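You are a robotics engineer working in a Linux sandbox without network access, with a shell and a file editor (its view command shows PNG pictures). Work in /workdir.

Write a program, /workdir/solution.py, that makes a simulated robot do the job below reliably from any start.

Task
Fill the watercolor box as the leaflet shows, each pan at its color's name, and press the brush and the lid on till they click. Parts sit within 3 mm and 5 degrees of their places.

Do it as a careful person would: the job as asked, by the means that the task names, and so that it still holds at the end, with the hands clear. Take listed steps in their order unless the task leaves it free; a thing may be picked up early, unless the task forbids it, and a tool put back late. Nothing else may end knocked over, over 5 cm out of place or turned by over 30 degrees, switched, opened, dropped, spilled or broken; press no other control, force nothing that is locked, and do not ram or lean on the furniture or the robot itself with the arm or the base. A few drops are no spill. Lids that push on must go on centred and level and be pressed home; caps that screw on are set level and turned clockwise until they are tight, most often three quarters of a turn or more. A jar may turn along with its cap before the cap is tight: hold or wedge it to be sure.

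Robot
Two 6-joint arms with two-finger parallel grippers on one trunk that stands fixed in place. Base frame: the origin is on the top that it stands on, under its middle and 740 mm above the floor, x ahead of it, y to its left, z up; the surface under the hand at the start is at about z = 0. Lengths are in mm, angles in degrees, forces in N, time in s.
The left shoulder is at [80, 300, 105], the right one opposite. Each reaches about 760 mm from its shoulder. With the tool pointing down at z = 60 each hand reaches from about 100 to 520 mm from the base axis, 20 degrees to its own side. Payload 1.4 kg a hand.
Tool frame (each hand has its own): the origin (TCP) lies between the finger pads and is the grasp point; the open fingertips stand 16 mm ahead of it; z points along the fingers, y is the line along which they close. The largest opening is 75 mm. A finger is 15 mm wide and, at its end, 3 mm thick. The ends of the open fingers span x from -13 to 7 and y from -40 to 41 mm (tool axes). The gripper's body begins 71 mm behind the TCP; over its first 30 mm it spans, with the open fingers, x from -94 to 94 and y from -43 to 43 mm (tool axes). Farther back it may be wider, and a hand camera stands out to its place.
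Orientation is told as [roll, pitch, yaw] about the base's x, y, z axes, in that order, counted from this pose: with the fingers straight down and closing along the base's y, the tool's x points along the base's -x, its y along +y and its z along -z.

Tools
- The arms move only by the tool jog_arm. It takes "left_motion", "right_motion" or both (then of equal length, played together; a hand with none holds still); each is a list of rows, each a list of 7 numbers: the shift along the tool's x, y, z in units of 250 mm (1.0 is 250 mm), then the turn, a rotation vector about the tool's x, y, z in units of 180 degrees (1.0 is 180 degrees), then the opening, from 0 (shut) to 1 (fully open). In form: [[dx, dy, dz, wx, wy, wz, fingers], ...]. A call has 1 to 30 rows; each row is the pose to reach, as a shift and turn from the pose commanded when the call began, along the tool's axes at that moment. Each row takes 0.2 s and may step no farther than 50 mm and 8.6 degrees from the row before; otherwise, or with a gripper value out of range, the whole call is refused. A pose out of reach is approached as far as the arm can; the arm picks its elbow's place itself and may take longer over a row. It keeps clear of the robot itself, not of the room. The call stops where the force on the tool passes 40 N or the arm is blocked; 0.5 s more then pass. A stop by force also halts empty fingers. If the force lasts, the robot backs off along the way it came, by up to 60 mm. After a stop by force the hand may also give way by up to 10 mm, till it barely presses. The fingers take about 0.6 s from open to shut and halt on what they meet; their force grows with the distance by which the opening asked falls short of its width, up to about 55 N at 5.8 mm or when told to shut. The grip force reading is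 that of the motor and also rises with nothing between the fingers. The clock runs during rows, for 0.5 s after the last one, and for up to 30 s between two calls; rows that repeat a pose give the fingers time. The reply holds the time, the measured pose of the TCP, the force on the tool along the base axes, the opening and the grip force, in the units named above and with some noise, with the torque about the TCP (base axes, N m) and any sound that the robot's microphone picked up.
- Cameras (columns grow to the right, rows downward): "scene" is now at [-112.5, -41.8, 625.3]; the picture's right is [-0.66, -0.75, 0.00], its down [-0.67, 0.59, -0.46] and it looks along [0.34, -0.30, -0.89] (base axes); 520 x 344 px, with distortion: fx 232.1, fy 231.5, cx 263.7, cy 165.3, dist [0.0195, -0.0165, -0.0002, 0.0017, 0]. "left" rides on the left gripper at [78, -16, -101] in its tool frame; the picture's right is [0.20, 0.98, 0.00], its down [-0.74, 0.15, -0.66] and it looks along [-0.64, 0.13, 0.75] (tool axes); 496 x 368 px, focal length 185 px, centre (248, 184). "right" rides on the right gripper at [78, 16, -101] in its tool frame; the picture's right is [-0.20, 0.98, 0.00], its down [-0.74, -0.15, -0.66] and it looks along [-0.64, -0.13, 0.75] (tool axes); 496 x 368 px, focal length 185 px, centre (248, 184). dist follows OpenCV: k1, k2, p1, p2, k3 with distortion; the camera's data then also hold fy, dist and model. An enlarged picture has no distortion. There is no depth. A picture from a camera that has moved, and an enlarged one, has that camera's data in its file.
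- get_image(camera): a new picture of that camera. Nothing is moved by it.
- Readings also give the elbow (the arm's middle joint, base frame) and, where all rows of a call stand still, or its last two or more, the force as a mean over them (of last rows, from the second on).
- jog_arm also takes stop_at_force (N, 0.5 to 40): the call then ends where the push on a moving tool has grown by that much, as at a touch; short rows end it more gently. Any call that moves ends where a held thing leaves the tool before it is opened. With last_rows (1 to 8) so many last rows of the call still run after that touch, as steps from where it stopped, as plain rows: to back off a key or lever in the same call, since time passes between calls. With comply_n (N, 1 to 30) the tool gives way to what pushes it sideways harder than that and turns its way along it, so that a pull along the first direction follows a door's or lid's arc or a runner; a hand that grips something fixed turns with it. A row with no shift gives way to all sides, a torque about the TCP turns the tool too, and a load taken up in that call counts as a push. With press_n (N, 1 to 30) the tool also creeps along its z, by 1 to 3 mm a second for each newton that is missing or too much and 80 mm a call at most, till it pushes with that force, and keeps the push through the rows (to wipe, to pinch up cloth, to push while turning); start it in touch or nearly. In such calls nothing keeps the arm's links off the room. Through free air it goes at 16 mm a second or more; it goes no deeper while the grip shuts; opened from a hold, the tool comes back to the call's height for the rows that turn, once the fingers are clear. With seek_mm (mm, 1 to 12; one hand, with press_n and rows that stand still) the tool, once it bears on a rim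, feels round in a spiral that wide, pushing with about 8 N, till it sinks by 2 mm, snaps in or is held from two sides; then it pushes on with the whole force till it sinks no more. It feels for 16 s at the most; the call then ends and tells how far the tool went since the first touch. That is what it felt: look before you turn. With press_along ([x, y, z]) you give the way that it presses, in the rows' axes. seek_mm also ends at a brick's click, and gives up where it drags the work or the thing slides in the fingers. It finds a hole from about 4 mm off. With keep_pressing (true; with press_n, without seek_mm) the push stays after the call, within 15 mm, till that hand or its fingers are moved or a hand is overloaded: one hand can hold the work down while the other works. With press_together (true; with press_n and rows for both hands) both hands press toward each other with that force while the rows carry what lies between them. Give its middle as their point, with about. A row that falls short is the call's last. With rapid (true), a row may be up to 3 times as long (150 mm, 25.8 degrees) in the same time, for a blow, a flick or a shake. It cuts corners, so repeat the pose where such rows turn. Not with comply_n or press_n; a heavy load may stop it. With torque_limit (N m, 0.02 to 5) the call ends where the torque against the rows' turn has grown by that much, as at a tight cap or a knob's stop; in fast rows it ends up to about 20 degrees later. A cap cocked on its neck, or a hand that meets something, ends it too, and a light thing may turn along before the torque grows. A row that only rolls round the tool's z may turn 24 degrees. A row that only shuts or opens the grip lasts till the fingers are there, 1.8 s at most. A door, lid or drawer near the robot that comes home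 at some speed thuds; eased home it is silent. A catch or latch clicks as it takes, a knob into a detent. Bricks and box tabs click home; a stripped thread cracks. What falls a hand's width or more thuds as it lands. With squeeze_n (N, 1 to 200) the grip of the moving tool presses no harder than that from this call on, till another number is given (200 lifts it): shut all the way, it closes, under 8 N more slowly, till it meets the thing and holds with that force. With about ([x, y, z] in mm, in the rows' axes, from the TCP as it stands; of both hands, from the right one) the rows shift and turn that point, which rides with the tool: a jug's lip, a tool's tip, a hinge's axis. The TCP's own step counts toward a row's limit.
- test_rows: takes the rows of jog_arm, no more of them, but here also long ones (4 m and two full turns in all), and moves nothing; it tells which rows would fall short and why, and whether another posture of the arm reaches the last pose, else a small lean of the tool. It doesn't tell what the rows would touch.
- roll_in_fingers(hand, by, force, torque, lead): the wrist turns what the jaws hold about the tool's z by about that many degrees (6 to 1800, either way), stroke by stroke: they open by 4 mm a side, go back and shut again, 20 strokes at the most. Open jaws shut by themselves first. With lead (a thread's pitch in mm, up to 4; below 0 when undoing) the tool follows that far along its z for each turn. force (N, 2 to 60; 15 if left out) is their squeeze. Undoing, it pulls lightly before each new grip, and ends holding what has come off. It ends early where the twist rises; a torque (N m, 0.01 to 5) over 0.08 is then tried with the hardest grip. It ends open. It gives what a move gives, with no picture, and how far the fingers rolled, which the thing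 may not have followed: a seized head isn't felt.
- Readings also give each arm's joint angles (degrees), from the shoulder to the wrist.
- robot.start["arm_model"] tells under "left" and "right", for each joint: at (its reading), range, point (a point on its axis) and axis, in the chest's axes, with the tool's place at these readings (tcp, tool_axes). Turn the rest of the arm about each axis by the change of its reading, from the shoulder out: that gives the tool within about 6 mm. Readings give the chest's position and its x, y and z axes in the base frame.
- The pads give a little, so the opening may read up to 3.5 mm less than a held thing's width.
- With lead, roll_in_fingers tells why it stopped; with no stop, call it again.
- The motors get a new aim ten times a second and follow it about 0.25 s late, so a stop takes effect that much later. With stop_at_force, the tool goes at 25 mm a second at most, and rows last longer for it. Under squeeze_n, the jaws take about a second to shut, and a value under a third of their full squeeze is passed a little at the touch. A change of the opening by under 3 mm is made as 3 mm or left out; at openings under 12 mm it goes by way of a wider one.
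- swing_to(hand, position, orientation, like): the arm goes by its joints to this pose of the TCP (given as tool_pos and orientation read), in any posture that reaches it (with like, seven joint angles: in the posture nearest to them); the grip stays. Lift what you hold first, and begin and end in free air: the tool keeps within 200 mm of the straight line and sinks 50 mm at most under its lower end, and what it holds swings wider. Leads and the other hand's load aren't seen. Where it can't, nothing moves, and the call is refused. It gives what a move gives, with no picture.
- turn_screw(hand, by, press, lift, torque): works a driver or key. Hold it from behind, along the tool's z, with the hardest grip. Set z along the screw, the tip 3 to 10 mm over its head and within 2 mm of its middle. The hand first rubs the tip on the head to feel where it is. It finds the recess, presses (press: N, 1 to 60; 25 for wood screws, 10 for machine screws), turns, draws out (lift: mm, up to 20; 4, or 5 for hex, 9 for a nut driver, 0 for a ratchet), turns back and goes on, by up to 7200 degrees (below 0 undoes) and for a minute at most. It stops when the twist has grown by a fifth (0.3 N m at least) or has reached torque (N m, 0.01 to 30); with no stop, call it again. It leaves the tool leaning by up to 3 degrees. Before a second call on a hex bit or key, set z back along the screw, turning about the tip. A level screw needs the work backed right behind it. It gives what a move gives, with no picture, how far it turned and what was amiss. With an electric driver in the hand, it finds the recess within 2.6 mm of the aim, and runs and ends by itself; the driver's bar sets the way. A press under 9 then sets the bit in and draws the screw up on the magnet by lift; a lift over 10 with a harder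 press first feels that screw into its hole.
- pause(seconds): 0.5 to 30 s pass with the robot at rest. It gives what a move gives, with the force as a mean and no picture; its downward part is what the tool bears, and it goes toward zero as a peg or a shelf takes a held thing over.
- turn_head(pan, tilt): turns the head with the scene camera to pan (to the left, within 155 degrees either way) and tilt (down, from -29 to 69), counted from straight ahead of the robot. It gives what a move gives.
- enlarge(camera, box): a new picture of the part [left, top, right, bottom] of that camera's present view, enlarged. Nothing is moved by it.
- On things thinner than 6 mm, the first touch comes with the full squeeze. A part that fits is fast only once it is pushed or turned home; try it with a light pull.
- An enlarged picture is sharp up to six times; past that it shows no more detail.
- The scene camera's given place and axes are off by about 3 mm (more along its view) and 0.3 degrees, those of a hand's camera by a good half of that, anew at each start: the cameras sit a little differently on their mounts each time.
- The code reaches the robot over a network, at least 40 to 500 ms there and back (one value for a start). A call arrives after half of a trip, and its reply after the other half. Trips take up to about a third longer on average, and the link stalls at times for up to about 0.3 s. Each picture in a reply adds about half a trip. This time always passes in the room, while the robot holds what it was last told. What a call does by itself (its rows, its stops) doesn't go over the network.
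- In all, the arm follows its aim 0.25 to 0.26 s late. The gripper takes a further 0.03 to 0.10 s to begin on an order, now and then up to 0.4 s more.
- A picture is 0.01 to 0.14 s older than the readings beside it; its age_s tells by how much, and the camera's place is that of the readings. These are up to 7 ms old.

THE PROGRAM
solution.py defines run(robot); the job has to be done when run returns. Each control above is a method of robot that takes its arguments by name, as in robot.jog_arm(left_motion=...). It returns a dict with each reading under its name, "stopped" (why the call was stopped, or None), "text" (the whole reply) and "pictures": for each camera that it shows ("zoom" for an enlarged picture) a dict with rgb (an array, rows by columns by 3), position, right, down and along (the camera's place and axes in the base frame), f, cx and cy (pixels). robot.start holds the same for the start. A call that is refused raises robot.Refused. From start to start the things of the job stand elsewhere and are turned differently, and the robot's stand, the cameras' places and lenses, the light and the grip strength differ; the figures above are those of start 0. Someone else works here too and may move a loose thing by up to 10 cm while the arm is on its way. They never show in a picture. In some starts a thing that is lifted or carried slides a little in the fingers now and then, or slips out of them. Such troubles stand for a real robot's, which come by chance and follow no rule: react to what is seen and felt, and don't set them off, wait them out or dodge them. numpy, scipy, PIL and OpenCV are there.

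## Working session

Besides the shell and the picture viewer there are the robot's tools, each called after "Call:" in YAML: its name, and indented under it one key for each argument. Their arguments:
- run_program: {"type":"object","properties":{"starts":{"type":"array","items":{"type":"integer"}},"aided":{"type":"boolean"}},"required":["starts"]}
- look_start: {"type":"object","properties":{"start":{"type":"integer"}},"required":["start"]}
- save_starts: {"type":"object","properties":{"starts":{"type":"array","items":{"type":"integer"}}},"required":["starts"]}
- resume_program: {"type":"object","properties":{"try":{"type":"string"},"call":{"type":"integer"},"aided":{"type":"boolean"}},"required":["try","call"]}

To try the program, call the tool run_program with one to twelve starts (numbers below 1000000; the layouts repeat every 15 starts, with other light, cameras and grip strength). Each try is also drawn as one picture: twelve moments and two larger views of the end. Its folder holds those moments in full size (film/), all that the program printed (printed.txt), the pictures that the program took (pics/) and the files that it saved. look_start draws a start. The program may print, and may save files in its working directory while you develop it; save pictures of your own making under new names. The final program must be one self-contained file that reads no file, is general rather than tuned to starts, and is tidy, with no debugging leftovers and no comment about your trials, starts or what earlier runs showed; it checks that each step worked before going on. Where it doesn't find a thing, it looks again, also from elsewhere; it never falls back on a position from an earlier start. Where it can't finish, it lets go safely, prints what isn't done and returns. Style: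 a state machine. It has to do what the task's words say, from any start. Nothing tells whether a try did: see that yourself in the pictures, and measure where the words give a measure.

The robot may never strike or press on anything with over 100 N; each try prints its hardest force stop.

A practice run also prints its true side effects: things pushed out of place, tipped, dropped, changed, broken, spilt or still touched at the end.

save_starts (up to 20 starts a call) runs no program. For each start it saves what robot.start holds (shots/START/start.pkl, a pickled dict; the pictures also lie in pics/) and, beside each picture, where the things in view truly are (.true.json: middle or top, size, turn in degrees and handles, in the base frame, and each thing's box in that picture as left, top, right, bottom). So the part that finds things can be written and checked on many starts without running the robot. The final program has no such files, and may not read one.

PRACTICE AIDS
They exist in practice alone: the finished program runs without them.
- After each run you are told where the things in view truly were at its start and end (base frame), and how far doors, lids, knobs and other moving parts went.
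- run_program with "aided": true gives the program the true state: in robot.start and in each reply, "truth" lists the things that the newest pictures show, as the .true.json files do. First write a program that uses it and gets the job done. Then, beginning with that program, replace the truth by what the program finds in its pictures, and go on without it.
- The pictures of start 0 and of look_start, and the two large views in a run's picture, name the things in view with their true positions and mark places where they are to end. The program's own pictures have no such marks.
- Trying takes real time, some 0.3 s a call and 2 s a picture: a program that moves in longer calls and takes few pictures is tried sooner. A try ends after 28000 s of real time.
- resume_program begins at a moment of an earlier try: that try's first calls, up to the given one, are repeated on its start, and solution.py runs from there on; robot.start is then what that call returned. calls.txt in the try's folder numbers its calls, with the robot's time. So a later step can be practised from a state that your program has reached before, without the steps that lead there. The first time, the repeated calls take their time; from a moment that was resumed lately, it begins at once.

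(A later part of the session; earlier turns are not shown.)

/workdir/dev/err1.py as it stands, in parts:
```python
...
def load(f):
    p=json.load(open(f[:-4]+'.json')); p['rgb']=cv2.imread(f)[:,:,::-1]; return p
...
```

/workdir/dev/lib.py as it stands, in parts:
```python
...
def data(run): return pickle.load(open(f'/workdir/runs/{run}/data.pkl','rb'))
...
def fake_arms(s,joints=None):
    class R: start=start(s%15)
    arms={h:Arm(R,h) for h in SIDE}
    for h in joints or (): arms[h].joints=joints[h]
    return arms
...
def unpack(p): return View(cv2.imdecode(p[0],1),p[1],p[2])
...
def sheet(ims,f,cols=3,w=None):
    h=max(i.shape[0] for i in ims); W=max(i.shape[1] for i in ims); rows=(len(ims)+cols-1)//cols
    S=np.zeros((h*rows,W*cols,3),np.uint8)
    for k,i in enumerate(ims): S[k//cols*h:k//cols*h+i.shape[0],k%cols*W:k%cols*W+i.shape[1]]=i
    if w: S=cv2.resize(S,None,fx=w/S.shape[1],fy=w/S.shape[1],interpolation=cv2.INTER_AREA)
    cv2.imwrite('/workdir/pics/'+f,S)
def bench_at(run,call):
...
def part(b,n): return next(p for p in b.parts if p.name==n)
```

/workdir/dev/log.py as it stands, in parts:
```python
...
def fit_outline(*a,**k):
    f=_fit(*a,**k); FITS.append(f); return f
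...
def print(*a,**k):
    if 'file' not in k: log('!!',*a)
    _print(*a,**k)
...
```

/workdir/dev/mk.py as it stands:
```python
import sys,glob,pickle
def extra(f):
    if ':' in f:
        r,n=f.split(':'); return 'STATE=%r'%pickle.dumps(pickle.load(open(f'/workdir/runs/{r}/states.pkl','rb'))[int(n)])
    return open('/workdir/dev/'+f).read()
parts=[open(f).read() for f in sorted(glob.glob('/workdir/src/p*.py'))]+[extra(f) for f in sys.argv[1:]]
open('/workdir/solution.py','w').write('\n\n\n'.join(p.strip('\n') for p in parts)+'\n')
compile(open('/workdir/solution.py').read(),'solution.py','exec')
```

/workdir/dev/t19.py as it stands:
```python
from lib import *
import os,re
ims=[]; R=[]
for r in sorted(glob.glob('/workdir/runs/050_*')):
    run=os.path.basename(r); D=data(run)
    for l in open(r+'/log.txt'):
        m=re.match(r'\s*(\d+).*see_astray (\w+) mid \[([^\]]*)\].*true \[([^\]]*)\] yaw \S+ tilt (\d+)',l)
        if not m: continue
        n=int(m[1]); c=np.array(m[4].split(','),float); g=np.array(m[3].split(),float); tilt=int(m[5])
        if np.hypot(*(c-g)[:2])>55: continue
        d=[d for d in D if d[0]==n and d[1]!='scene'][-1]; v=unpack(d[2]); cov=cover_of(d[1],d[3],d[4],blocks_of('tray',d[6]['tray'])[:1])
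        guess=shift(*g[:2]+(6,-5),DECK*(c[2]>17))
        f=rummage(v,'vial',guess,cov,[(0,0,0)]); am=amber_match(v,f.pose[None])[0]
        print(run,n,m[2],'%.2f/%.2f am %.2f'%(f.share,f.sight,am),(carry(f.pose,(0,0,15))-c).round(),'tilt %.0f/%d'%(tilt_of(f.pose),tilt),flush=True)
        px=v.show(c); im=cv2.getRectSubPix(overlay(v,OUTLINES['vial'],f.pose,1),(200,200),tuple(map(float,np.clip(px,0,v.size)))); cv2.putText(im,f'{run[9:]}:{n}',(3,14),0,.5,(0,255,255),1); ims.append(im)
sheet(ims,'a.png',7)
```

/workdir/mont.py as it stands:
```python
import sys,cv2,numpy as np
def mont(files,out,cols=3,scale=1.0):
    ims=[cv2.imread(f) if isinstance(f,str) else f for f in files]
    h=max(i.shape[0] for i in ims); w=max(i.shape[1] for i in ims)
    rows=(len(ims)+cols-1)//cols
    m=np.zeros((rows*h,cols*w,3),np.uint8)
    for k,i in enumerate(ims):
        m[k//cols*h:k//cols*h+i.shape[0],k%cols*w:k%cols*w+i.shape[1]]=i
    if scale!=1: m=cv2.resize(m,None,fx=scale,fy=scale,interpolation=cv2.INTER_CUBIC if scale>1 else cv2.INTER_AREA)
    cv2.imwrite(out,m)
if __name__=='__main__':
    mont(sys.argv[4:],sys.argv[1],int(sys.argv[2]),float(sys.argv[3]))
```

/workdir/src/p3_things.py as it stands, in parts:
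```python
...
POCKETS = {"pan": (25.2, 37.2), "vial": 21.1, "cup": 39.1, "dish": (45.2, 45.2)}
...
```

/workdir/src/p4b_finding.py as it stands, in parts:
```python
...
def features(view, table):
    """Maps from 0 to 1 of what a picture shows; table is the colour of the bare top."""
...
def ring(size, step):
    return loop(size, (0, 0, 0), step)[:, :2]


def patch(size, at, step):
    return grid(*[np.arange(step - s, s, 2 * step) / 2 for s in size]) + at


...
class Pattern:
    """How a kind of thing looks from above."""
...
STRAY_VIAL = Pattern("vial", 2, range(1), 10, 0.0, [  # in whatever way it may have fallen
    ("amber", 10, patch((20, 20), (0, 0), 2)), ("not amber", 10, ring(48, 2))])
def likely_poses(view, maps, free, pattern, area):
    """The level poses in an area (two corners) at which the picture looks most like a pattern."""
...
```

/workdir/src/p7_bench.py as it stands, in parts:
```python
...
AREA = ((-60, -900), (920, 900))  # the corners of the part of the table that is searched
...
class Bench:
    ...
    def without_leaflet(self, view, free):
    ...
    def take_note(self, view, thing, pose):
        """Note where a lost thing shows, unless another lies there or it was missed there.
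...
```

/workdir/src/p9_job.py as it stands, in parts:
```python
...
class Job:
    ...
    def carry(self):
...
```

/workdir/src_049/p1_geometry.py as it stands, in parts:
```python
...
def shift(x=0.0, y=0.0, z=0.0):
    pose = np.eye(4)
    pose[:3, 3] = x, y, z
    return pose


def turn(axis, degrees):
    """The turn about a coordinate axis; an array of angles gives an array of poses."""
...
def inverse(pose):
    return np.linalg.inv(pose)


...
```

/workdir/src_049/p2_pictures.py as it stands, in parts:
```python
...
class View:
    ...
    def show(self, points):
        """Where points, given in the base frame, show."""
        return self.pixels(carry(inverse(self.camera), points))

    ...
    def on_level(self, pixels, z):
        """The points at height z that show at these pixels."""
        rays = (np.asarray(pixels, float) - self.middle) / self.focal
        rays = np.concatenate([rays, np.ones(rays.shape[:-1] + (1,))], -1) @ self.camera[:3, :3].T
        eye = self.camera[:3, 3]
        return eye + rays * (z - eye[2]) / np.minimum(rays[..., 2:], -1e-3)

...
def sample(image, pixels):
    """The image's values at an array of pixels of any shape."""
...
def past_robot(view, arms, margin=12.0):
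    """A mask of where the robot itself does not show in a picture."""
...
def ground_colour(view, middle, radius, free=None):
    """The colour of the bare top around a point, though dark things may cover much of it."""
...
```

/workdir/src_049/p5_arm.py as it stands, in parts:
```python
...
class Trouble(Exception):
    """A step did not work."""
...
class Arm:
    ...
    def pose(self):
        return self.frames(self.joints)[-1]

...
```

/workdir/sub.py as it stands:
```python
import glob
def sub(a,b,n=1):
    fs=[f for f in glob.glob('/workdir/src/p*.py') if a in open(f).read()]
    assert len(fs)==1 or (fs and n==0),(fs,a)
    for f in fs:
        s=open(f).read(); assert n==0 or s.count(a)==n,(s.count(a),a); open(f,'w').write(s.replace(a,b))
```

```bash
cd /workdir; cat src/p9_job.py
```

```text
# ---------------------------------------------------------------------------------------------
# The job
# ---------------------------------------------------------------------------------------------

class Job:
    """The state machine. Each state is a method that returns the next one, or None at the end."""

    TRIES = 8  # troubles with one part before it is given up
    STROKES = 14  # of the fingertips on a lid that lies too far off
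    STEPS = 450  # states before the whole job is given up

    def __init__(self, robot):
        self.bench = Bench(Listener(robot))
        self.part = self.plan = self.arm = None  # what is being worked on, how and by which arm
        self.frame = None  # the tray's pose as the working arm's camera last saw it
        self.strokes = 0
        self.shoved = False  # the leaflet has been pushed back
        self.postponed = set()  # parts that no hand gets at until something else has been moved

    def run(self):
        state = self.survey
        for _ in range(self.STEPS):
            try:
                state = state()
            except (Trouble, ValueError, self.bench.robot.Refused) as trouble:
                print(f"{self.part.name if self.part else 'survey'}: {trouble}")
                state = self.recover
            if state is None:
                break
        self.finish()

    # States: finding and planning

    def survey(self):
        """Look at the bench, once before the arms move and once when they are out of the way."""
        bench, things = self.bench, [self.bench.tray, *self.bench.parts]
        for _ in range(2):
            picture = bench.overview()
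            bench.find_leaflet()
            for thing in things:
                thing.lost = True
            bench.search(*picture)
            for arm in bench.arms:
                arm.find_fingertips()
                bench.park(arm)
        for thing in things:
            thing.lost = thing.pose is None
        if any(thing.lost for thing in things):
            bench.find(*things)
        return self.choose

    def choose(self):
        latched = self.bench.latched()
        for part in latched[self.bench.robot.catches:]:
            part.done = False  # its catch was heard to let go
        left = [part for part in self.bench.parts if not part.done]
        self.part = next((part for part in left
                          if part.tries < self.TRIES and part not in self.postponed), None)
        if self.part is None or self.part.kind == "lid" and len(left) > 1:
            self.part = next((part for part in left if part in self.postponed), None)
            return None if self.part is None or self.shoved else self.shove
        if self.bench.tray.lost:
            return self.find
        propped = self.bench.leaflet.pose[2, 3] > 15  # its foot lies on something
        if self.part.pose is None and not self.shoved and (propped or self.part.tries > 3):
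            return self.shove
        return self.find if self.part.lost else self.inspect if self.part.rough else self.prepare

    def find(self):
        if not self.bench.find(self.bench.tray, self.part):
            self.part.missed.clear()
            self.part.tries += 2
            raise Trouble("it, or the tray, is nowhere to be seen")
        return self.inspect if self.part.rough else self.prepare

    def inspect(self):
        """Look from close by how a part lies that has fallen."""
        arm = self.bench.visit(self.part.middle, 70)
        self.part.rough = False
        if arm is not None:
            self.arm = arm
            self.check_place(arm)
        return self.choose

    def prepare(self):
        """Choose the hand and the grip. A tray that lies awkwardly is drawn nearer first.

        If the lid will need the tray's place, that is done before the brush is in the way.
        """
        bench, tray, lid = self.bench, self.bench.tray, self.bench.parts[-1]
        self.plan = plan_to_seat(bench, self.part, self.arm)
        if (self.plan is None and self.part is lid and self.strokes < self.STROKES
                and plan_to_pull(bench, lid) is not None):
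            return self.drag
        far = self.part is not lid and stretch_to(tray.pose) > 400
        awkward = far or self.plan is None
        if self.part.kind == "brush" and lid.pose is not None:
            awkward |= stretch_to(lid.pose) > 570
        if awkward and tray.tries + tray.moves < 7:
            drawing = plan_to_draw_in(bench, self.arm)
            if drawing is None and far and (self.plan is None or self.plan.cost > 12):
                drawing = plan_to_clear(bench, self.arm)
            self.plan = drawing or self.plan
        if self.plan is None and self.part.tries in (1, 2) and self.part.pose[2, 3] > 4:
            self.part.rough = self.part.kind in POCKETS
            raise Trouble("no hand gets at it as it seems to lie")
        if self.plan is None:
            self.postponed.add(self.part)
            close_by = gaps(self.part.middle, 0, blocks_of("leaflet", bench.leaflet.pose)) < 35
            return self.shove if close_by and not self.shoved else self.choose
        self.part, self.arm, taught = self.plan.thing, self.plan.arm, self.plan.arm.taught
        bench.take(self.arm)
        return self.reach if taught else self.choose

    # States: taking a thing

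    def reach(self):
        """Bring the open hand over the thing and measure where that lies."""
        bench, arm, part, plan = self.bench, self.arm, self.part, self.plan
        planned = part.pose
        tool = planned @ plan.twin @ plan.grip.tool
        lookout = approach(tool, part.kind)[0]
        part.barred.append((arm.hand, tool))  # should there be no way, or nothing show from there
        if not bench.go(arm, [arm.posture_for(lookout)], plan.grip.width + 14):
            raise Trouble("there is no free way to it")
        if np.linalg.norm((arm.pose - lookout)[:3, 3]) > 10:
            arm.slide(lookout, step=7)
        arm.find_fingertips()
        self.check_place(arm)
        part.barred.pop()
        off = np.linalg.norm(motion_of(inverse(planned) @ part.pose).reshape(2, 3), axis=1)
        return self.grasp if off[0] < 7 and off[1] < 10 else self.choose

    def grasp(self):
        arm, part, plan = self.arm, self.part, self.plan
        tool = part.pose @ plan.twin @ plan.grip.tool
        if arm.arrive(approach(tool, part.kind)[1], 2.5) > 5 or arm.arrive(tool, 1.7) > 4:
            part.barred.append((arm.hand, tool))
            raise Trouble("the fingers did not get down beside it")
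        arm.set_fingers(0, squeeze_n=40 if part.kind in POCKETS else 55)
        arm.load, arm.held = part, inverse(plan.grip.tool)
        self.check_hold()
        if part.kind == "tray":
            return self.draw_in
        self.bench.see_load(arm, plan)
        arm.slide(*approach(arm.pose, part.kind)[::-1])
        self.check_hold()
        return self.carry

    def carry(self):
        bench, arm, part = self.bench, self.arm, self.part
        self.frame = bench.tray.pose
        if not bench.go(arm, [arm.posture_for(approach(self.tool_at(np.eye(4)), part.kind)[0])]):
            raise Trouble("there is no free way to carry it")
        self.measure(learn=True)
        if self.plan.spot is not None and not bench.see_bare(arm, self.plan.spot):
            raise Trouble("something lies where it was to be set down")
        arm.slide(approach(self.tool_at(np.eye(4)), part.kind)[1])
        if self.plan.spot is not None:
            return self.set_down
        return {"brush": self.clip, "lid": self.close}.get(part.kind, self.insert)

    def set_down(self):
        self.arm.slide(shift(z=-1.5) @ self.tool_at(np.eye(4)), step=6)
        self.let_go()
        self.part.moves += 1
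        self.bench.put(self.part, self.plan.spot)
        self.bench.see(self.arm, self.part)
        return self.choose

    # States: seating a part

    def insert(self):
        """Lower a part into its pocket; if it rests on the rim, dip it in by a corner."""
        arm, part = self.arm, self.part
        way = np.array([shift(z=z) for z in np.linspace(DECK - FLOOR + 2.5, -2, 5)])
        for attempt in range(5):
            if attempt:
                arm.slide(shift(z=7) @ arm.pose)
                ways = [corner_first(part.kind, heading) for heading in (45, 135, 225, 315)]
                room, balls = self.bench.room(arm, part), hand_balls(arm.hand, round(arm.width + 1))
                ways.sort(key=lambda way: -room.left_at(
                    arm.posture_for(self.tool_at(way[::3])), balls).min())
                way = ways[(attempt - 1) % 2]
            self.align(way[0])
            arm.trace(self.tool_at(way))
            if sits(part.kind, nudge(self.measure())):
                return self.release
        raise Trouble("it does not go into its pocket")

    def clip(self):
        """Lower the brush into its clips and press it till it clicks."""
        for along in (0, 0, 1, -1):
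            self.align(shift(along, 0, 14))
            self.arm.slide(self.tool_at(shift(along, 0, 2)), step=2.5)
            if self.measure()[2] < 4.5:
                for force in (12, 18):
                    self.press(self.tool_at(shift(along, 0, -0.5)), force)
                if not self.clicked() and self.measure()[2] < 3.5:
                    return self.tamp
            if self.clicked() or self.lift(8):
                return self.release
        raise Trouble("it does not go down into its clips")

    def tamp(self):
        """Leave the brush lying in its clips, and press on its back with the shut fingertips."""
        bench, arm, part, plan = self.bench, self.arm, self.part, self.plan
        self.let_go()
        part.pose = bench.tray.pose @ part.seat
        arm.set_fingers(0)
        tool = plan.goal_twin @ plan.grip.tool
        tool[:3, 3] = (0, 0, BRUSH_RADIUS + 5.5 * abs(tool[2, 0])) - FINGER_REACH * tool[:3, 2]
        for force in (12, 18, 24):
            for _ in range(2):
                arm.arrive(shift(z=6) @ self.frame @ part.seat @ tool, 0.8)
                self.frame = self.tray_frame()
            arm.slide(self.frame @ part.seat @ tool, step=2.5)
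            self.press(self.frame @ part.seat @ tool, force)
            part.done = self.clicked()
            if part.done:
                self.back_off()
                return self.choose
        raise Trouble("it does not click into its clips")

    def close(self):
        """Set the lid on the tray and press it home."""
        arm = self.arm
        for attempt in range(4):
            self.align(shift(z=22))
            self.align(shift(z=10))
            arm.slide(self.tool_at(shift(z=2)), step=2.5)
            self.press(self.tool_at(np.eye(4)), 22)
            if not self.clicked():
                arm.play([arm.read_pose] * 3, press_n=20, seek_mm=4 + attempt,
                         press_along=(-arm.pose[2, :3]).tolist())
            if self.clicked() or self.lift(15):
                return self.release
        raise Trouble("it does not click shut")

    def release(self):
        self.let_go()
        self.part.pose = self.bench.tray.pose @ self.part.seat
        self.part.done = self.part.kind in LATCHED
        return self.choose if self.part.done else self.check

    def check(self):
        """Look whether the part sits in its pocket; in doubt, also from elsewhere."""
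        bench, arm, part = self.bench, self.arm, self.part
        for rolls in (None, (40, -40, 0)):
            if rolls is not None:
                bench.go(arm, vantages(bench.room(arm), part.middle, 70, rolls), OPENING)
            fit = bench.see_seated(arm, part)
            if fit is not None and fit.share > 0.55 and sits(part.kind, fit.pose):
                part.done = True
                return self.choose
        if fit is None:
            part.done = bench.tray.lost = True
            raise Trouble("the tray does not show")
        part.pose, part.lost = part.pose @ fit.pose, fit.share <= 0.55
        raise Trouble("it does not sit in its place")

    # States: bringing things within reach

    def shove(self):
        """Push the leaflet back a little: it may lie on the part, or stand in an arm's way."""
        bench, stroke = self.bench, plan_to_shove(self.bench)
        self.shoved = True
        if stroke is None:
            return self.choose
        self.point_at(stroke)
        arm, pushed = stroke.arm, shift(*stroke.way) @ stroke.tool
        arm.arrive(stroke.tool, 3)
        arm.slide(pushed, step=4)
        bench.leaflet.pose = shift(*stroke.way / 2) @ levelled(bench.leaflet.pose)
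        arm.slide(shift(z=15) @ stroke.tool)
        bench.park(arm)
        bench.overview()
        bench.leaflet_merit = 0.3
        bench.find_leaflet()
        self.postponed.clear()
        return self.choose

    def draw_in(self):
        """Slide the tray, which is held by an end stop, toward the robot."""
        arm, tray = self.arm, self.bench.tray
        tray.moves, tray.lost = tray.moves + 1, True
        arm.slide(shift(*(self.plan.spot - tray.pose)[:3, 3]) @ arm.pose, step=8)
        self.bench.put(tray, levelled(arm.load_pose))
        self.let_go()
        tray.rough = True
        self.check_place(arm)
        return self.choose

    def drag(self):
        """Pull the lid nearer with the shut fingertips, after a look from where they start."""
        bench, lid = self.bench, self.part
        for looked in (False, True):
            stroke = plan_to_pull(bench, lid)
            if stroke is None:
                raise Trouble("no hand gets at it")
            arm = stroke.arm
            self.point_at(stroke)
            if not looked:
                arm.rest()
                bench.see(arm, lid) or bench.see(arm, lid, 35)
        arm.arrive(shift(z=12) @ stroke.tool, 3)
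        self.strokes += 1
        lid.lost, lid.missed = True, []
        lid.barred.append((arm.hand, stroke.tool))  # should the lid stay where it is
        arm.play(stroke.rows())
        self.back_off()
        return self.choose

    # States: troubles

    def recover(self):
        """Get the hands free. What is still held is taken elsewhere."""
        arm, part = self.arm, self.part
        if part is None:
            return None
        part.tries += 1
        if part.tries > 2 * self.TRIES:
            return None
        if arm is not None and arm.load is not None:
            if self.clicked():
                return self.release
            if self.holding() and part.kind != "tray":
                return self.reroute
            return self.retrieve
        self.back_off()
        return self.choose

    def retrieve(self):
        """Look for a thing that has left the fingers, first right under them."""
        bench, arm, part = self.bench, self.arm, self.part
        fallen = levelled(arm.load_pose)
        part.lost, arm.load = True, None
        arm.set_fingers(arm.width + 8)
        self.back_off()
        if part.kind in POCKETS:
            part.pose = shift(z=DECK * (gaps(fallen[:3, 3], 0, bench.deck()) < 1)) @ fallen
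            bench.see_astray(arm, part)
        return self.choose

    def reroute(self):
        """Choose a new goal for the held part: its seat if the tray was moved, else the table."""
        bench, arm, part = self.bench, self.arm, self.part
        self.back_off()
        spots = [None] if bench.tray.lost and bench.find(bench.tray) else []
        room, balls = bench.room(arm, part), hand_balls(arm.hand, round(arm.width + 5))
        places = resting_places(bench, part, [arm])
        if self.plan.spot is not None:
            places.sort(key=lambda place: apart(place, self.plan.spot) < 30)
        for spot in spots + places + [shift(z=4) @ place for place in places]:
            goal = bench.tray.pose @ part.seat if spot is None else spot
            turns = twins(part.kind) if spot is None else releases(part.kind)
            tools = goal @ turns @ inverse(arm.held)
            costs = room.cost_of(np.array([tools, *approach(tools, part.kind)]), balls, 0.3)
            if costs.min() < np.inf:
                self.plan.spot = spot
                self.plan.goal_twin = turns[np.argmin(costs + 5 * turns[:, 2, 3])]
                return self.carry
        return self.put_back

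    def put_back(self):
        """Lower the held part where it was taken, or else where it is, and let go at the touch."""
        arm, part, plan = self.arm, self.part, self.plan
        taken = part.pose @ plan.twin @ plan.grip.tool
        self.bench.go(arm, [arm.posture_for(shift(z=50) @ taken)])
        down = shift(z=min(taken[2, 3] - arm.pose[2, 3], 0)) @ arm.read_pose
        arm.play(between(arm.read_pose, down, 5), stop_at_force=25)
        self.let_go()
        return self.choose

    def finish(self):
        """Put back anything that is still held, get the hands clear and tell what is not done."""
        try:
            if self.arm is not None and self.arm.load is not None:
                self.put_back()
            self.bench.park(*self.bench.arms)
        except (Trouble, ValueError, self.bench.robot.Refused) as trouble:
            print(f"the hands could not be parked: {trouble}")
        left = [part.name for part in self.bench.parts if not part.done]
        print("Not done: " + ", ".join(left) if left else "The box is filled and closed.")

    # What the states share

    def holding(self):
        return abs(self.arm.width + 1 - self.plan.grip.width) < 4

    def check_hold(self):
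        if not self.holding():
            raise Trouble("the fingers do not hold it")

    def check_place(self, arm):
        """Measure the thing from where the hand is; if it is gone, look around for it."""
        bench, part = self.bench, self.part
        if not (bench.see(arm, part) or bench.see(arm, part, 35) or bench.see_astray(arm, part)):
            part.lost = True
            if part is not bench.tray:
                part.missed.append(part.pose)
                bench.search(*bench.hand_picture(arm))
            raise Trouble("it is not where it was")

    def point_at(self, stroke):
        """Bring the shut fingers over the start of a stroke."""
        self.arm = arm = stroke.arm
        self.bench.take(arm)
        arm.set_fingers(0)
        if not self.bench.go(arm, [arm.posture_for(stroke.hover)]):
            self.part.barred.append((arm.hand, stroke.tool))
            raise Trouble("there is no free way for the fingertips")

    def tool_at(self, offset):
        """The tool's pose that puts the part at this offset from its goal."""
        goal = self.frame @ self.part.seat if self.plan.spot is None else self.plan.spot
        return goal @ offset @ self.plan.goal_twin @ inverse(self.arm.held)

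    def tray_frame(self, learn=False):
        frame = self.bench.see_tray(self.arm, learn)
        if frame is None:
            self.bench.tray.lost = True
            raise Trouble("the tray does not show")
        return frame

    def measure(self, learn=False, load=True):
        """Look at the tray and at the held part; gives the part's offset from its goal."""
        bench, arm, seating = self.bench, self.arm, self.plan.spot is None
        self.check_hold()
        if seating:
            self.frame = self.tray_frame(learn)
        if load and not bench.see_load(arm, self.plan) and seating and self.part.kind == "pan":
            raise Trouble("it does not show in the fingers")
        twin = self.plan.goal_twin
        return motion_of(twin @ inverse(self.tool_at(np.eye(4)) @ arm.held)
                         @ arm.load_pose @ inverse(twin))

    def align(self, offset):
        """Bring the part to this offset from its goal, look by look."""
        for look in range(4):
            self.arm.slide(self.tool_at(offset))
            off = self.measure(load=look == 0) - motion_of(offset)
            if abs(off[:2]).max() < 0.35 and abs(off[2]) < 2 and abs(off[5]) < 0.45:
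                break

    def clicked(self):
        """Whether a catch has taken the part that is being worked on."""
        return (self.part.kind in LATCHED
                and self.bench.robot.catches > len(self.bench.latched()))

    def press(self, tool, force):
        """Unless the part has clicked, push down with the tool at this pose and ease off.

        A slight push is kept up, since a catch lets go again at a slight pull.
        """
        if not self.clicked():
            pushes = force * np.r_[np.linspace(0, 1, 9), 1, 1, 0.6, 0.3, 0.1]
            self.arm.play(self.arm.bearing([tool] * len(pushes), np.outer(pushes, (0, 0, -1))))

    def lift(self, height):
        """Lift the part for another try. Should it click only now, set it back and tell so."""
        down = self.arm.pose
        self.arm.slide(shift(z=height) @ down)
        if self.clicked():
            self.arm.slide(down)
        return self.clicked()

    def let_go(self):
        arm, tight = self.arm, self.plan.spot is None and self.part.kind != "lid"
        arm.set_fingers(arm.width + (5 if tight else 12))
        arm.load = None
        self.postponed.clear()
        arm.slide(*approach(arm.pose, self.part.kind)[::-1])

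    def back_off(self):
        """Lift each hand that is down among the things."""
        for arm in self.bench.arms:
            low = 75 - (arm.pose if arm.load is None else arm.load_pose @ shift(z=20))[2, 3]
            if low > 0:
                up = shift(z=min(low, 25)) @ arm.read_pose
                arm.play(between(arm.read_pose, up, 10) + between(up, up @ shift(z=-20), 10))


def run(robot):
    Job(robot).run()
```

```bash
cd /workdir; PYTHONPATH=. python3 - <<'E'
from sub import sub
sub('''    return max((fit_outline(view, outline, pose @ inverse(middle), (3, 3, 3, 8, 8, 8), 2, cover,
                            layer) for pose in poses[:30:3]), key=lambda fit: fit.merit)
''','''
    def best_near(starts):
        return max((fit_outline(view, outline, start, (3, 3, 3, 8, 8, 8), 2, cover, layer)
                    for start in starts), key=lambda fit: fit.merit)

    fit = best_near(poses[:30:3] @ inverse(middle))
    if kind == "vial":  # its glass looks much the same end for end
        fit = best_near([fit.pose] + [fit.pose @ shift(z=z) @ turn(X, 180) for z in (19, 21, 23)])
    return fit
''')
E
cd dev; python3 mk.py log.py dropvial.py; time timeout 400 python3 t19.py
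```

```text
050_start17 82 True 0.96/1.00 am 0.99 [ 1. -2. -0.] tilt 68/68
050_start17 85 True 0.97/1.00 am 1.00 [ 4. -4. -0.] tilt 69/68
050_start18 67 False 0.33/0.90 am 0.80 [ 20. -35.  16.] tilt 15/79
050_start18 106 True 0.81/1.00 am 1.00 [-10.   9.   2.] tilt 94/79
050_start18 108 True 0.86/0.80 am 0.88 [-3.  4.  1.] tilt 80/79
050_start20 106 True 0.97/1.00 am 1.00 [ 4.  1. -0.] tilt 91/90
050_start20 150 True 0.91/1.00 am 0.92 [ 2.  3. -0.] tilt 89/90
050_start20 212 True 0.98/0.87 am 0.75 [1. 3. 0.] tilt 65/66
050_start20 214 True 0.85/0.87 am 0.75 [1. 3. 0.] tilt 65/66
050_start21 145 False 0.83/1.00 am 0.99 [-11.  -2.  -0.] tilt 60/61
050_start21 150 False 0.50/1.00 am 0.76 [46. 13.  3.] tilt 88/61
050_start22 57 True 0.76/1.00 am 0.81 [-6.  3.  2.] tilt 66/65
050_start22 59 True 0.89/1.00 am 0.75 [-6.  4.  5.] tilt 59/65
050_start22 120 True 0.79/0.86 am 0.84 [-5.  4.  2.] tilt 91/90
050_start22 122 True 0.92/0.88 am 0.91 [-3.  5.  2.] tilt 90/90
050_start23 46 True 0.87/1.00 am 0.85 [-4.  4.  2.] tilt 67/65
050_start23 48 True 0.59/1.00 am 0.48 [-4.  4.  1.] tilt 93/65
050_start23 79 False 0.76/1.00 am 0.98 [-5.  5.  3.] tilt 64/65
050_start24 42 True 0.88/0.95 am 0.98 [-5.  1.  0.] tilt 0/0
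050_start24 44 True 0.93/1.00 am 1.00 [-6.  1.  0.] tilt 0/0
050_start24 56 True 0.71/1.00 am 1.00 [-7.  1.  3.] tilt 0/0
050_start25 133 False 0.96/1.00 am 0.80 [-4. -2.  3.] tilt 88/90
050_start25 145 True 0.83/1.00 am 0.88 [-3. -2.  1.] tilt 90/90
050_start25 147 True 0.90/0.92 am 0.96 [-6. -3. -3.] tilt 89/90
050_start26 46 True 0.83/1.00 am 0.97 [-3.  4.  1.] tilt 0/0
050_start26 48 True 0.93/1.00 am 0.99 [-1.  3.  0.] tilt 0/0
050_start26 59 True 0.84/0.86 am 0.77 [-2.  4. -0.] tilt 66/66
050_start26 61 True 0.85/1.00 am 0.98 [-2.  4. -0.] tilt 67/66
real	0m58.674s
user	1m1.902s
sys	0m5.970s
```

```bash
cd /workdir/dev; cat > t20.py <<'E'
from lib import *
import os
ims=[]
for s,k in ((15,0),(23,0),(18,0),(21,0),(25,-1),(19,0)):
    run=f'050_start{s}'; r='/workdir/runs/'+run; D=data(run); S=pickle.load(open(r+'/states.pkl','rb'))
    ds=[d for d in D if d[1]=='scene' and d[0]>=45 and d[4]['amber vial']['tilt']>=20]
    if not ds: continue
    d=ds[k] if s not in (21,25) else min(ds,key=lambda d:abs(d[0]-{21:103,25:143}[s]))
    t=d[4]['amber vial']; n=max(k for k in S if k<=d[0]); B=bench_at(run,n); v=unpack(d[2]); free=past_robot(v,list(fake_arms(s,d[3]).values()))
    table=ground_colour(v,(300,0),240,free); maps=features(v,table); fr=B.without_leaflet(v,free)
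    ps=likely_poses(v,maps,fr,STRAY_VIAL,AREA); c=np.array(t['centre'])
    im=np.ascontiguousarray(v.rgb).astype(np.uint8).copy()
    for p in ps: cv2.circle(im,tuple(int(x) for x in v.show(carry(p,(0,0,10)))),22,(255,0,255),2)
    px=v.show(c); cv2.circle(im,tuple(int(x) for x in px),30,(0,255,0),2)
    z=cv2.resize(cv2.getRectSubPix(np.ascontiguousarray(v.rgb).astype(np.uint8),(80,80),tuple(map(float,px))),(320,320)); im[:320,:320]=z
    print(run,d[0],c.round(),t['tilt'],part(B,'vial').pose[:3,3].round(),table.round(),[tuple(p[:2,3].astype(int)) for p in ps])
    ims.append(cv2.resize(im,(780,516)))
sheet(ims,'a.png',2)
E
time timeout 300 python3 t20.py
```

```text
050_start15 51 [ 209. -297.  298.] 65 [ 145. -268.    0.] [135. 135. 133.] [(np.int64(106), np.int64(-28)), (np.int64(316), np.int64(492)), (np.int64(178), np.int64(470)), (np.int64(208), np.int64(464)), (np.int64(292), np.int64(540)), (np.int64(270), np.int64(470)), (np.int64(204), np.int64(520)), (np.int64(244), np.int64(466)), (np.int64(254), np.int64(522)), (np.int64(178), np.int64(514))]
050_start23 89 [ 313. -355.   23.] 65 [ 322. -351.   14.] [138. 129. 125.] [(np.int64(270), np.int64(466)), (np.int64(244), np.int64(466)), (np.int64(312), np.int64(482)), (np.int64(380), np.int64(290)), (np.int64(206), np.int64(458)), (np.int64(376), np.int64(332)), (np.int64(294), np.int64(458)), (np.int64(182), np.int64(460)), (np.int64(108), np.int64(-60)), (np.int64(130), np.int64(-66))]
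050_start18 77 [ 274. -206.   20.] 79 [ 282. -249.   14.] [148. 138. 131.] [(np.int64(198), np.int64(-66)), (np.int64(270), np.int64(-200)), (np.int64(272), np.int64(516)), (np.int64(200), np.int64(-44)), (np.int64(246), np.int64(516)), (np.int64(308), np.int64(522)), (np.int64(206), np.int64(510)), (np.int64(180), np.int64(514)), (np.int64(380), np.int64(348)), (np.int64(378), np.int64(380))]
050_start21 103 [ 266. -152.   15.] 61 [ 381. -162.   14.] [146. 149. 147.] [(np.int64(234), np.int64(-88)), (np.int64(240), np.int64(-66))]
050_start25 143 [ 391. -244.   24.] 90 [ 403. -230.   14.] [167. 167. 160.] [(np.int64(184), np.int64(-272)), (np.int64(182), np.int64(-250))]
050_start19 52 [455. 145.  10.] 90 [536.   5.  14.] [153. 153. 153.] [(np.int64(250), np.int64(-66)), (np.int64(450), np.int64(148)), (np.int64(248), np.int64(-44))]
real	0m4.837s
user	0m4.305s
sys	0m0.425s
```

View /workdir/pics/a.png

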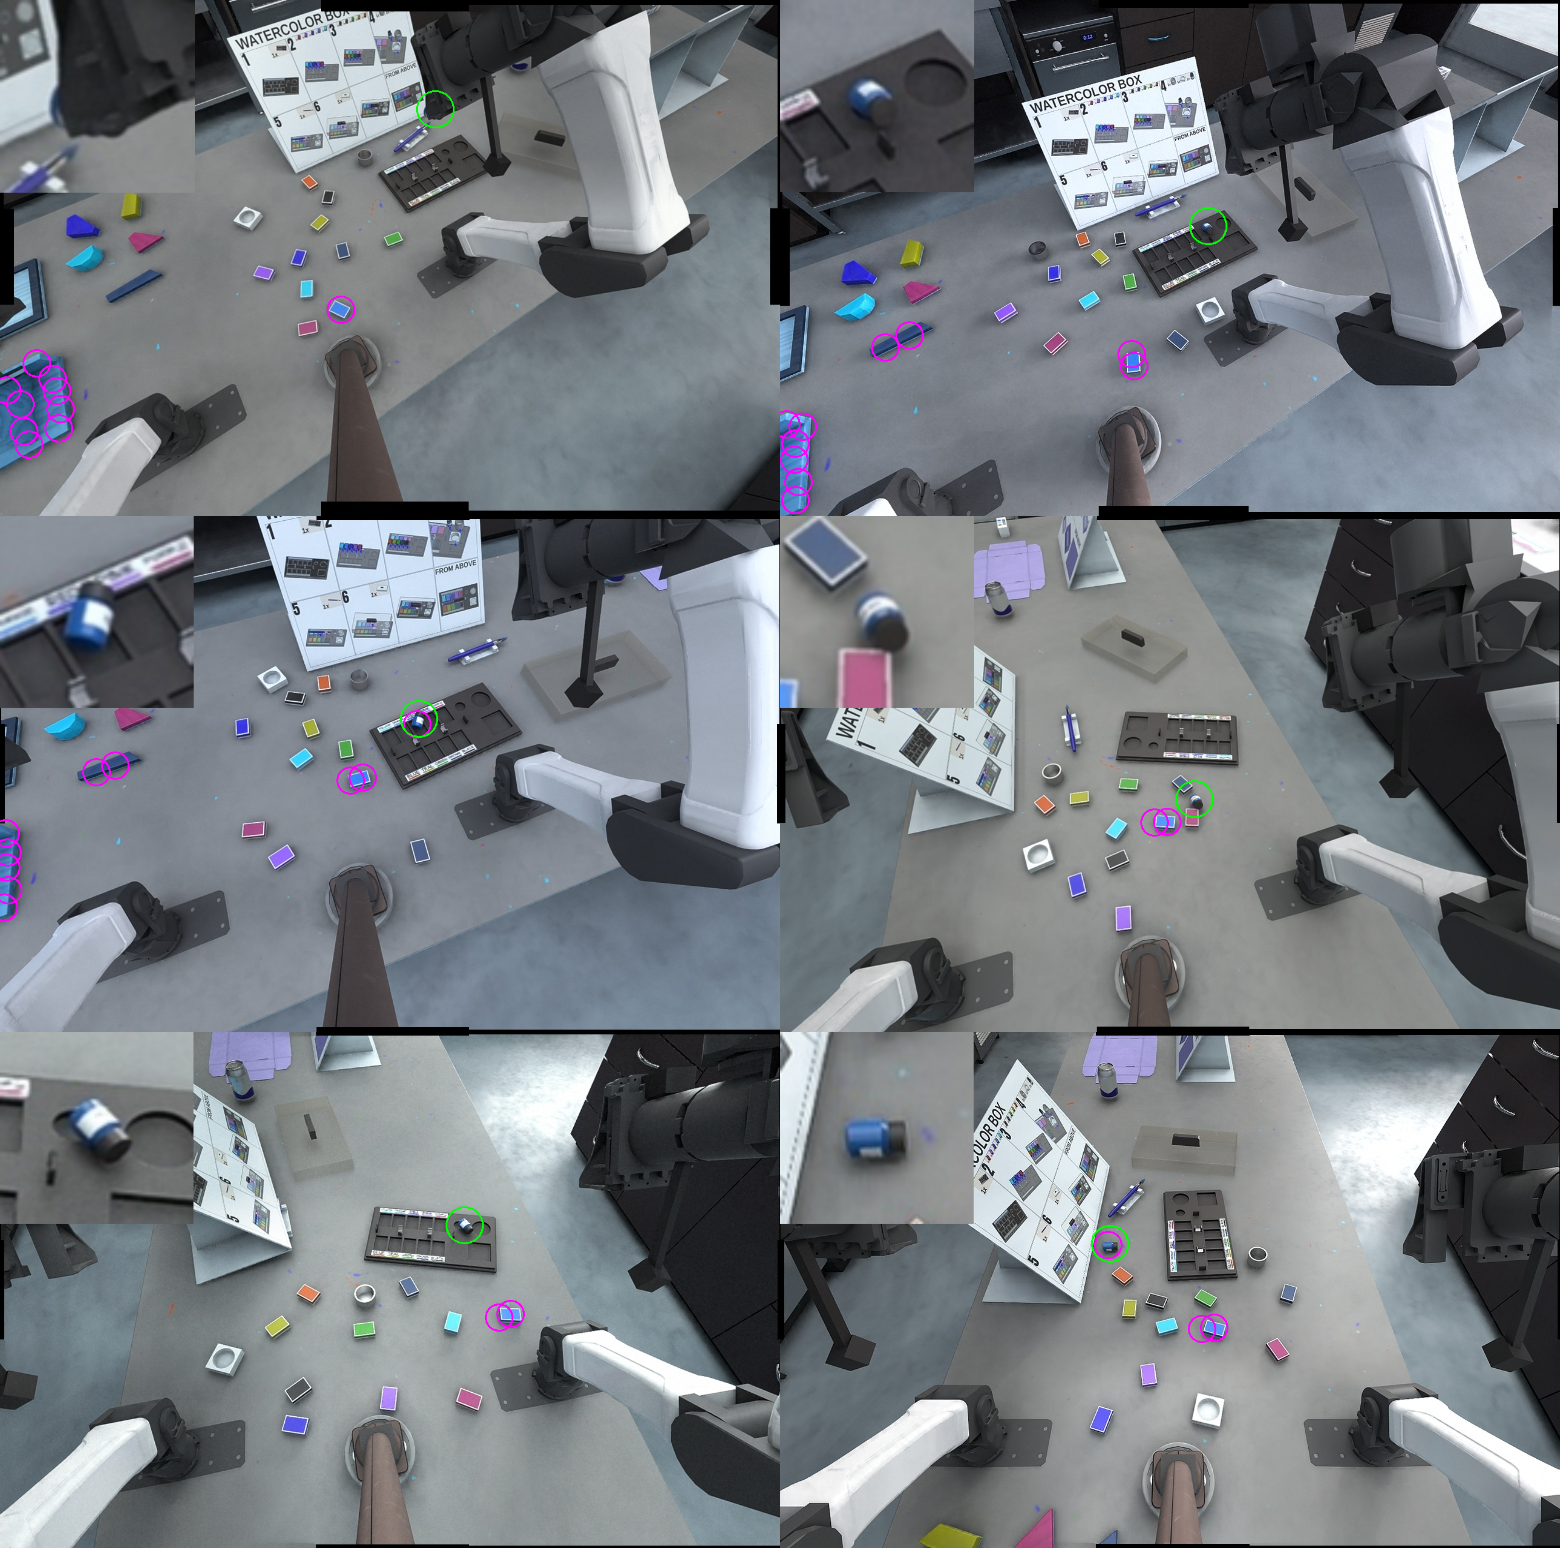

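```bash
cd /workdir; PYTHONPATH=. python3 - <<'E'
from sub import sub
sub('''STRAY_VIAL = Pattern("vial", 2, range(1), 10, 0.0, [  # in whatever way it may have fallen
    ("amber", 10, patch((20, 20), (0, 0), 2)), ("not amber", 10, ring(48, 2))])
''','''STRAY_VIAL = [  # in whatever way it may have fallen
    Pattern("vial", 2, range(1), 6, 0.0, [
        ("amber", 10, patch((10, 10), (0, 0), 2)), ("not amber", 10, ring(48, 2))]),
    Pattern("vial", 2, range(1), 2, 0.0, [("not bare", 10, patch((18, 18), (0, 0), 2))] + [
        ("bare", 10, arc) for arc in np.array_split(ring(58, 2), 4)]),
]
''')
sub('''            if "vial" in lost and lost["vial"].tries:
                for pose in likely_poses(view, maps, free, STRAY_VIAL, area):
                    self.take_note(view, lost["vial"], pose)
''','''            vial = lost.get("vial")
            for stray in STRAY_VIAL if vial and vial.tries and vial.pose is not None else ():
                around = vial.pose[:2, 3] + [[-320], [320]] if arm is None else area
                for pose in likely_poses(view, maps, free, stray, around):
                    self.take_note(view, vial, pose)
''')
E
cd dev; python3 mk.py log.py dropvial.py
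cat > t18.py <<'E'
from lib import *
import os
# head-camera search for the stray vial
for r in sorted(glob.glob('/workdir/runs/050_*'))+['/workdir/runs/049_start100','/workdir/runs/049_start105']:
    run=os.path.basename(r)
    if not os.path.exists(r+'/states.pkl'): continue
    D=data(run); S=pickle.load(open(r+'/states.pkl','rb')); out=[]; last=None
    for d in D:
        if d[1]!='scene' or d[0]<45: continue
        t=d[4]['amber vial']; c=np.array(t['centre'])
        if t['tilt']<20 or c[2]>40 or (last is not None and np.linalg.norm(c-last)<5): continue
        last=c
        n=max(k for k in S if k<=d[0]); B=bench_at(run,n); v=unpack(d[2]); free=past_robot(v,list(fake_arms(int(run[9:]),d[3]).values()))
        vial=part(B,'vial'); vial.lost=True; vial.missed=[]; vial.tries=1; around=vial.pose[:2,3]+[[-320],[320]]
        for p in B.parts:
            if p is not vial and p.lost: p.lost=False; p.pose=shift(2000)
        table=ground_colour(v,(300,0),240,free); maps=features(v,table); fr=B.without_leaflet(v,free)
        c0=v.on_level(v.show(c),10); txt=[]
        for pat in STRAY_VIAL:
            res=[]
            for p in likely_poses(v,maps,fr,pat,around):
                vial.lost=True; B.take_note(v,vial,p)
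                nm=pat.marks[0][0]; pts=pat.marks[0][2]
                sc=sample(maps[nm.split()[-1]],v.show(carry(p,np.c_[pts,np.full(len(pts),10)]))).mean()
                res.append(('T' if np.hypot(*(p[:2,3]-c0[:2]))<18 else 'f')+('%.2f'%sc)[1:]+('' if not vial.lost else 'x'))
            txt.append(','.join(res))
        out.append(f'{d[0]} z{c[2]:.0f}:'+' | '.join(txt)+' free%d'%sample(fr,v.show(c)))
    for o in out: print(run,o,flush=True)
E
time timeout 300 python3 t18.py
```

```text
050_start15 68 z10:T.15 | f.02x,f.00x free1
050_start16 52 z10:T.00,f.63x,f.62x,f.14 | f.00x,f.00x free1
050_start16 146 z10:T.75,f.67x,f.59x,f.10 | T.00,f.01x free1
050_start18 77 z20:T.91,f.72x | f.00x,f.00x free1
050_start18 160 z10:f.68x,T.33,f.16x | f.00x,T.00 free1
050_start19 52 z10:T.92,f.91x | f.01x,f.00x free1
050_start19 144 z10:f.98x,T.73,f.25x | f.00x,T.00 free1
050_start20 87 z10:T.00 | T.00,f.00x free1
050_start21 62 z10:T.92,f.77x | f.00x,f.00x free1
050_start21 103 z15:f.72x,f.16x | f.00x,f.00x free1
050_start22 96 z18:f.95x,T.94,f.13x | f.00x,f.00x free1
050_start23 89 z23:T.51,f.41x,f.40x,f.00x | f.00x,f.00x free1
050_start25 143 z24:f.00x,T.24 | f.00x,f.00x free1
050_start25 183 z10:f.00x,T.40 | f.00x,f.00x free1
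real	0m8.603s
user	0m8.485s
sys	0m0.453s
```

```bash
cd /workdir; PYTHONPATH=. python3 - <<'E'
from sub import sub
sub('''        if self.plan is None and self.part.tries in (1, 2) and self.part.pose[2, 3] > 4:
            self.part.rough = self.part.kind in POCKETS
            raise Trouble("no hand gets at it as it seems to lie")
''','''        astray = self.part.kind in POCKETS and self.part.pose[2, 3] > 4
        if self.plan is None and astray and self.part.tries in (1, 2):
            self.part.rough = True
            raise Trouble("no hand gets at it as it seems to lie")
''')
E
cd dev; python3 mk.py log.py dropvial.py; cat dropvial.py
```

```text
def SETUP(job):
    b=job.bench; rng=np.random.default_rng(int(abs(sum(b.robot.start['left_tool_pos']))*1000+abs(sum(b.robot.start['right_tool_pos']))*77)%100000)
    for p in b.parts:
        if p.name not in ('vial',): p.tries=job.TRIES
    left=[3]; carry_,insert,check=job.carry,job.insert,job.check
    def drop(arm,way=None):
        log('  FAULT drop',ps(arm.load_pose)); left[0]-=1
        if way is None: arm.set_fingers(arm.width+8)
        else: arm.play(tool_pose(arm.hand,way),arm.width+8)
        arm.set_fingers(0); arm.rest(); raise Trouble('FAULT dropped')
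    def fine(): return job.part.name=='vial' and left[0]>1 and not job.part.fallen and job.plan.spot is None and tilt_of(job.part.pose)<20
    def bad_carry():
        if fine() and rng.random()<0.7:
            arm=job.arm; follow=arm.follow
            def f(way,opening=None):
                del arm.follow; k=int(rng.integers(0,max(len(way)-3,1)))
                if k: follow(way[:k])
                drop(arm,way[k:k+4])
            arm.follow=f
        return carry_()
    def bad_insert():
        if fine():
            a=rng.uniform(0,6.3); r=rng.uniform(4,9); job.arm.slide(shift(r*np.cos(a),r*np.sin(a),rng.uniform(0,15))@job.arm.pose); drop(job.arm)
        return insert()
    job.carry,job.insert=bad_carry,bad_insert
wrapm(Job,'inspect',before=lambda s:log('INSPECT',ps(s.part.pose),tstr('vial')))
wrapm(Bench,'see_astray',lambda s,r,b,arm,p:log('  see_astray',r,'mid',p.middle,'tilt %.0f'%tilt_of(p.pose),tstr(p.name)))
```

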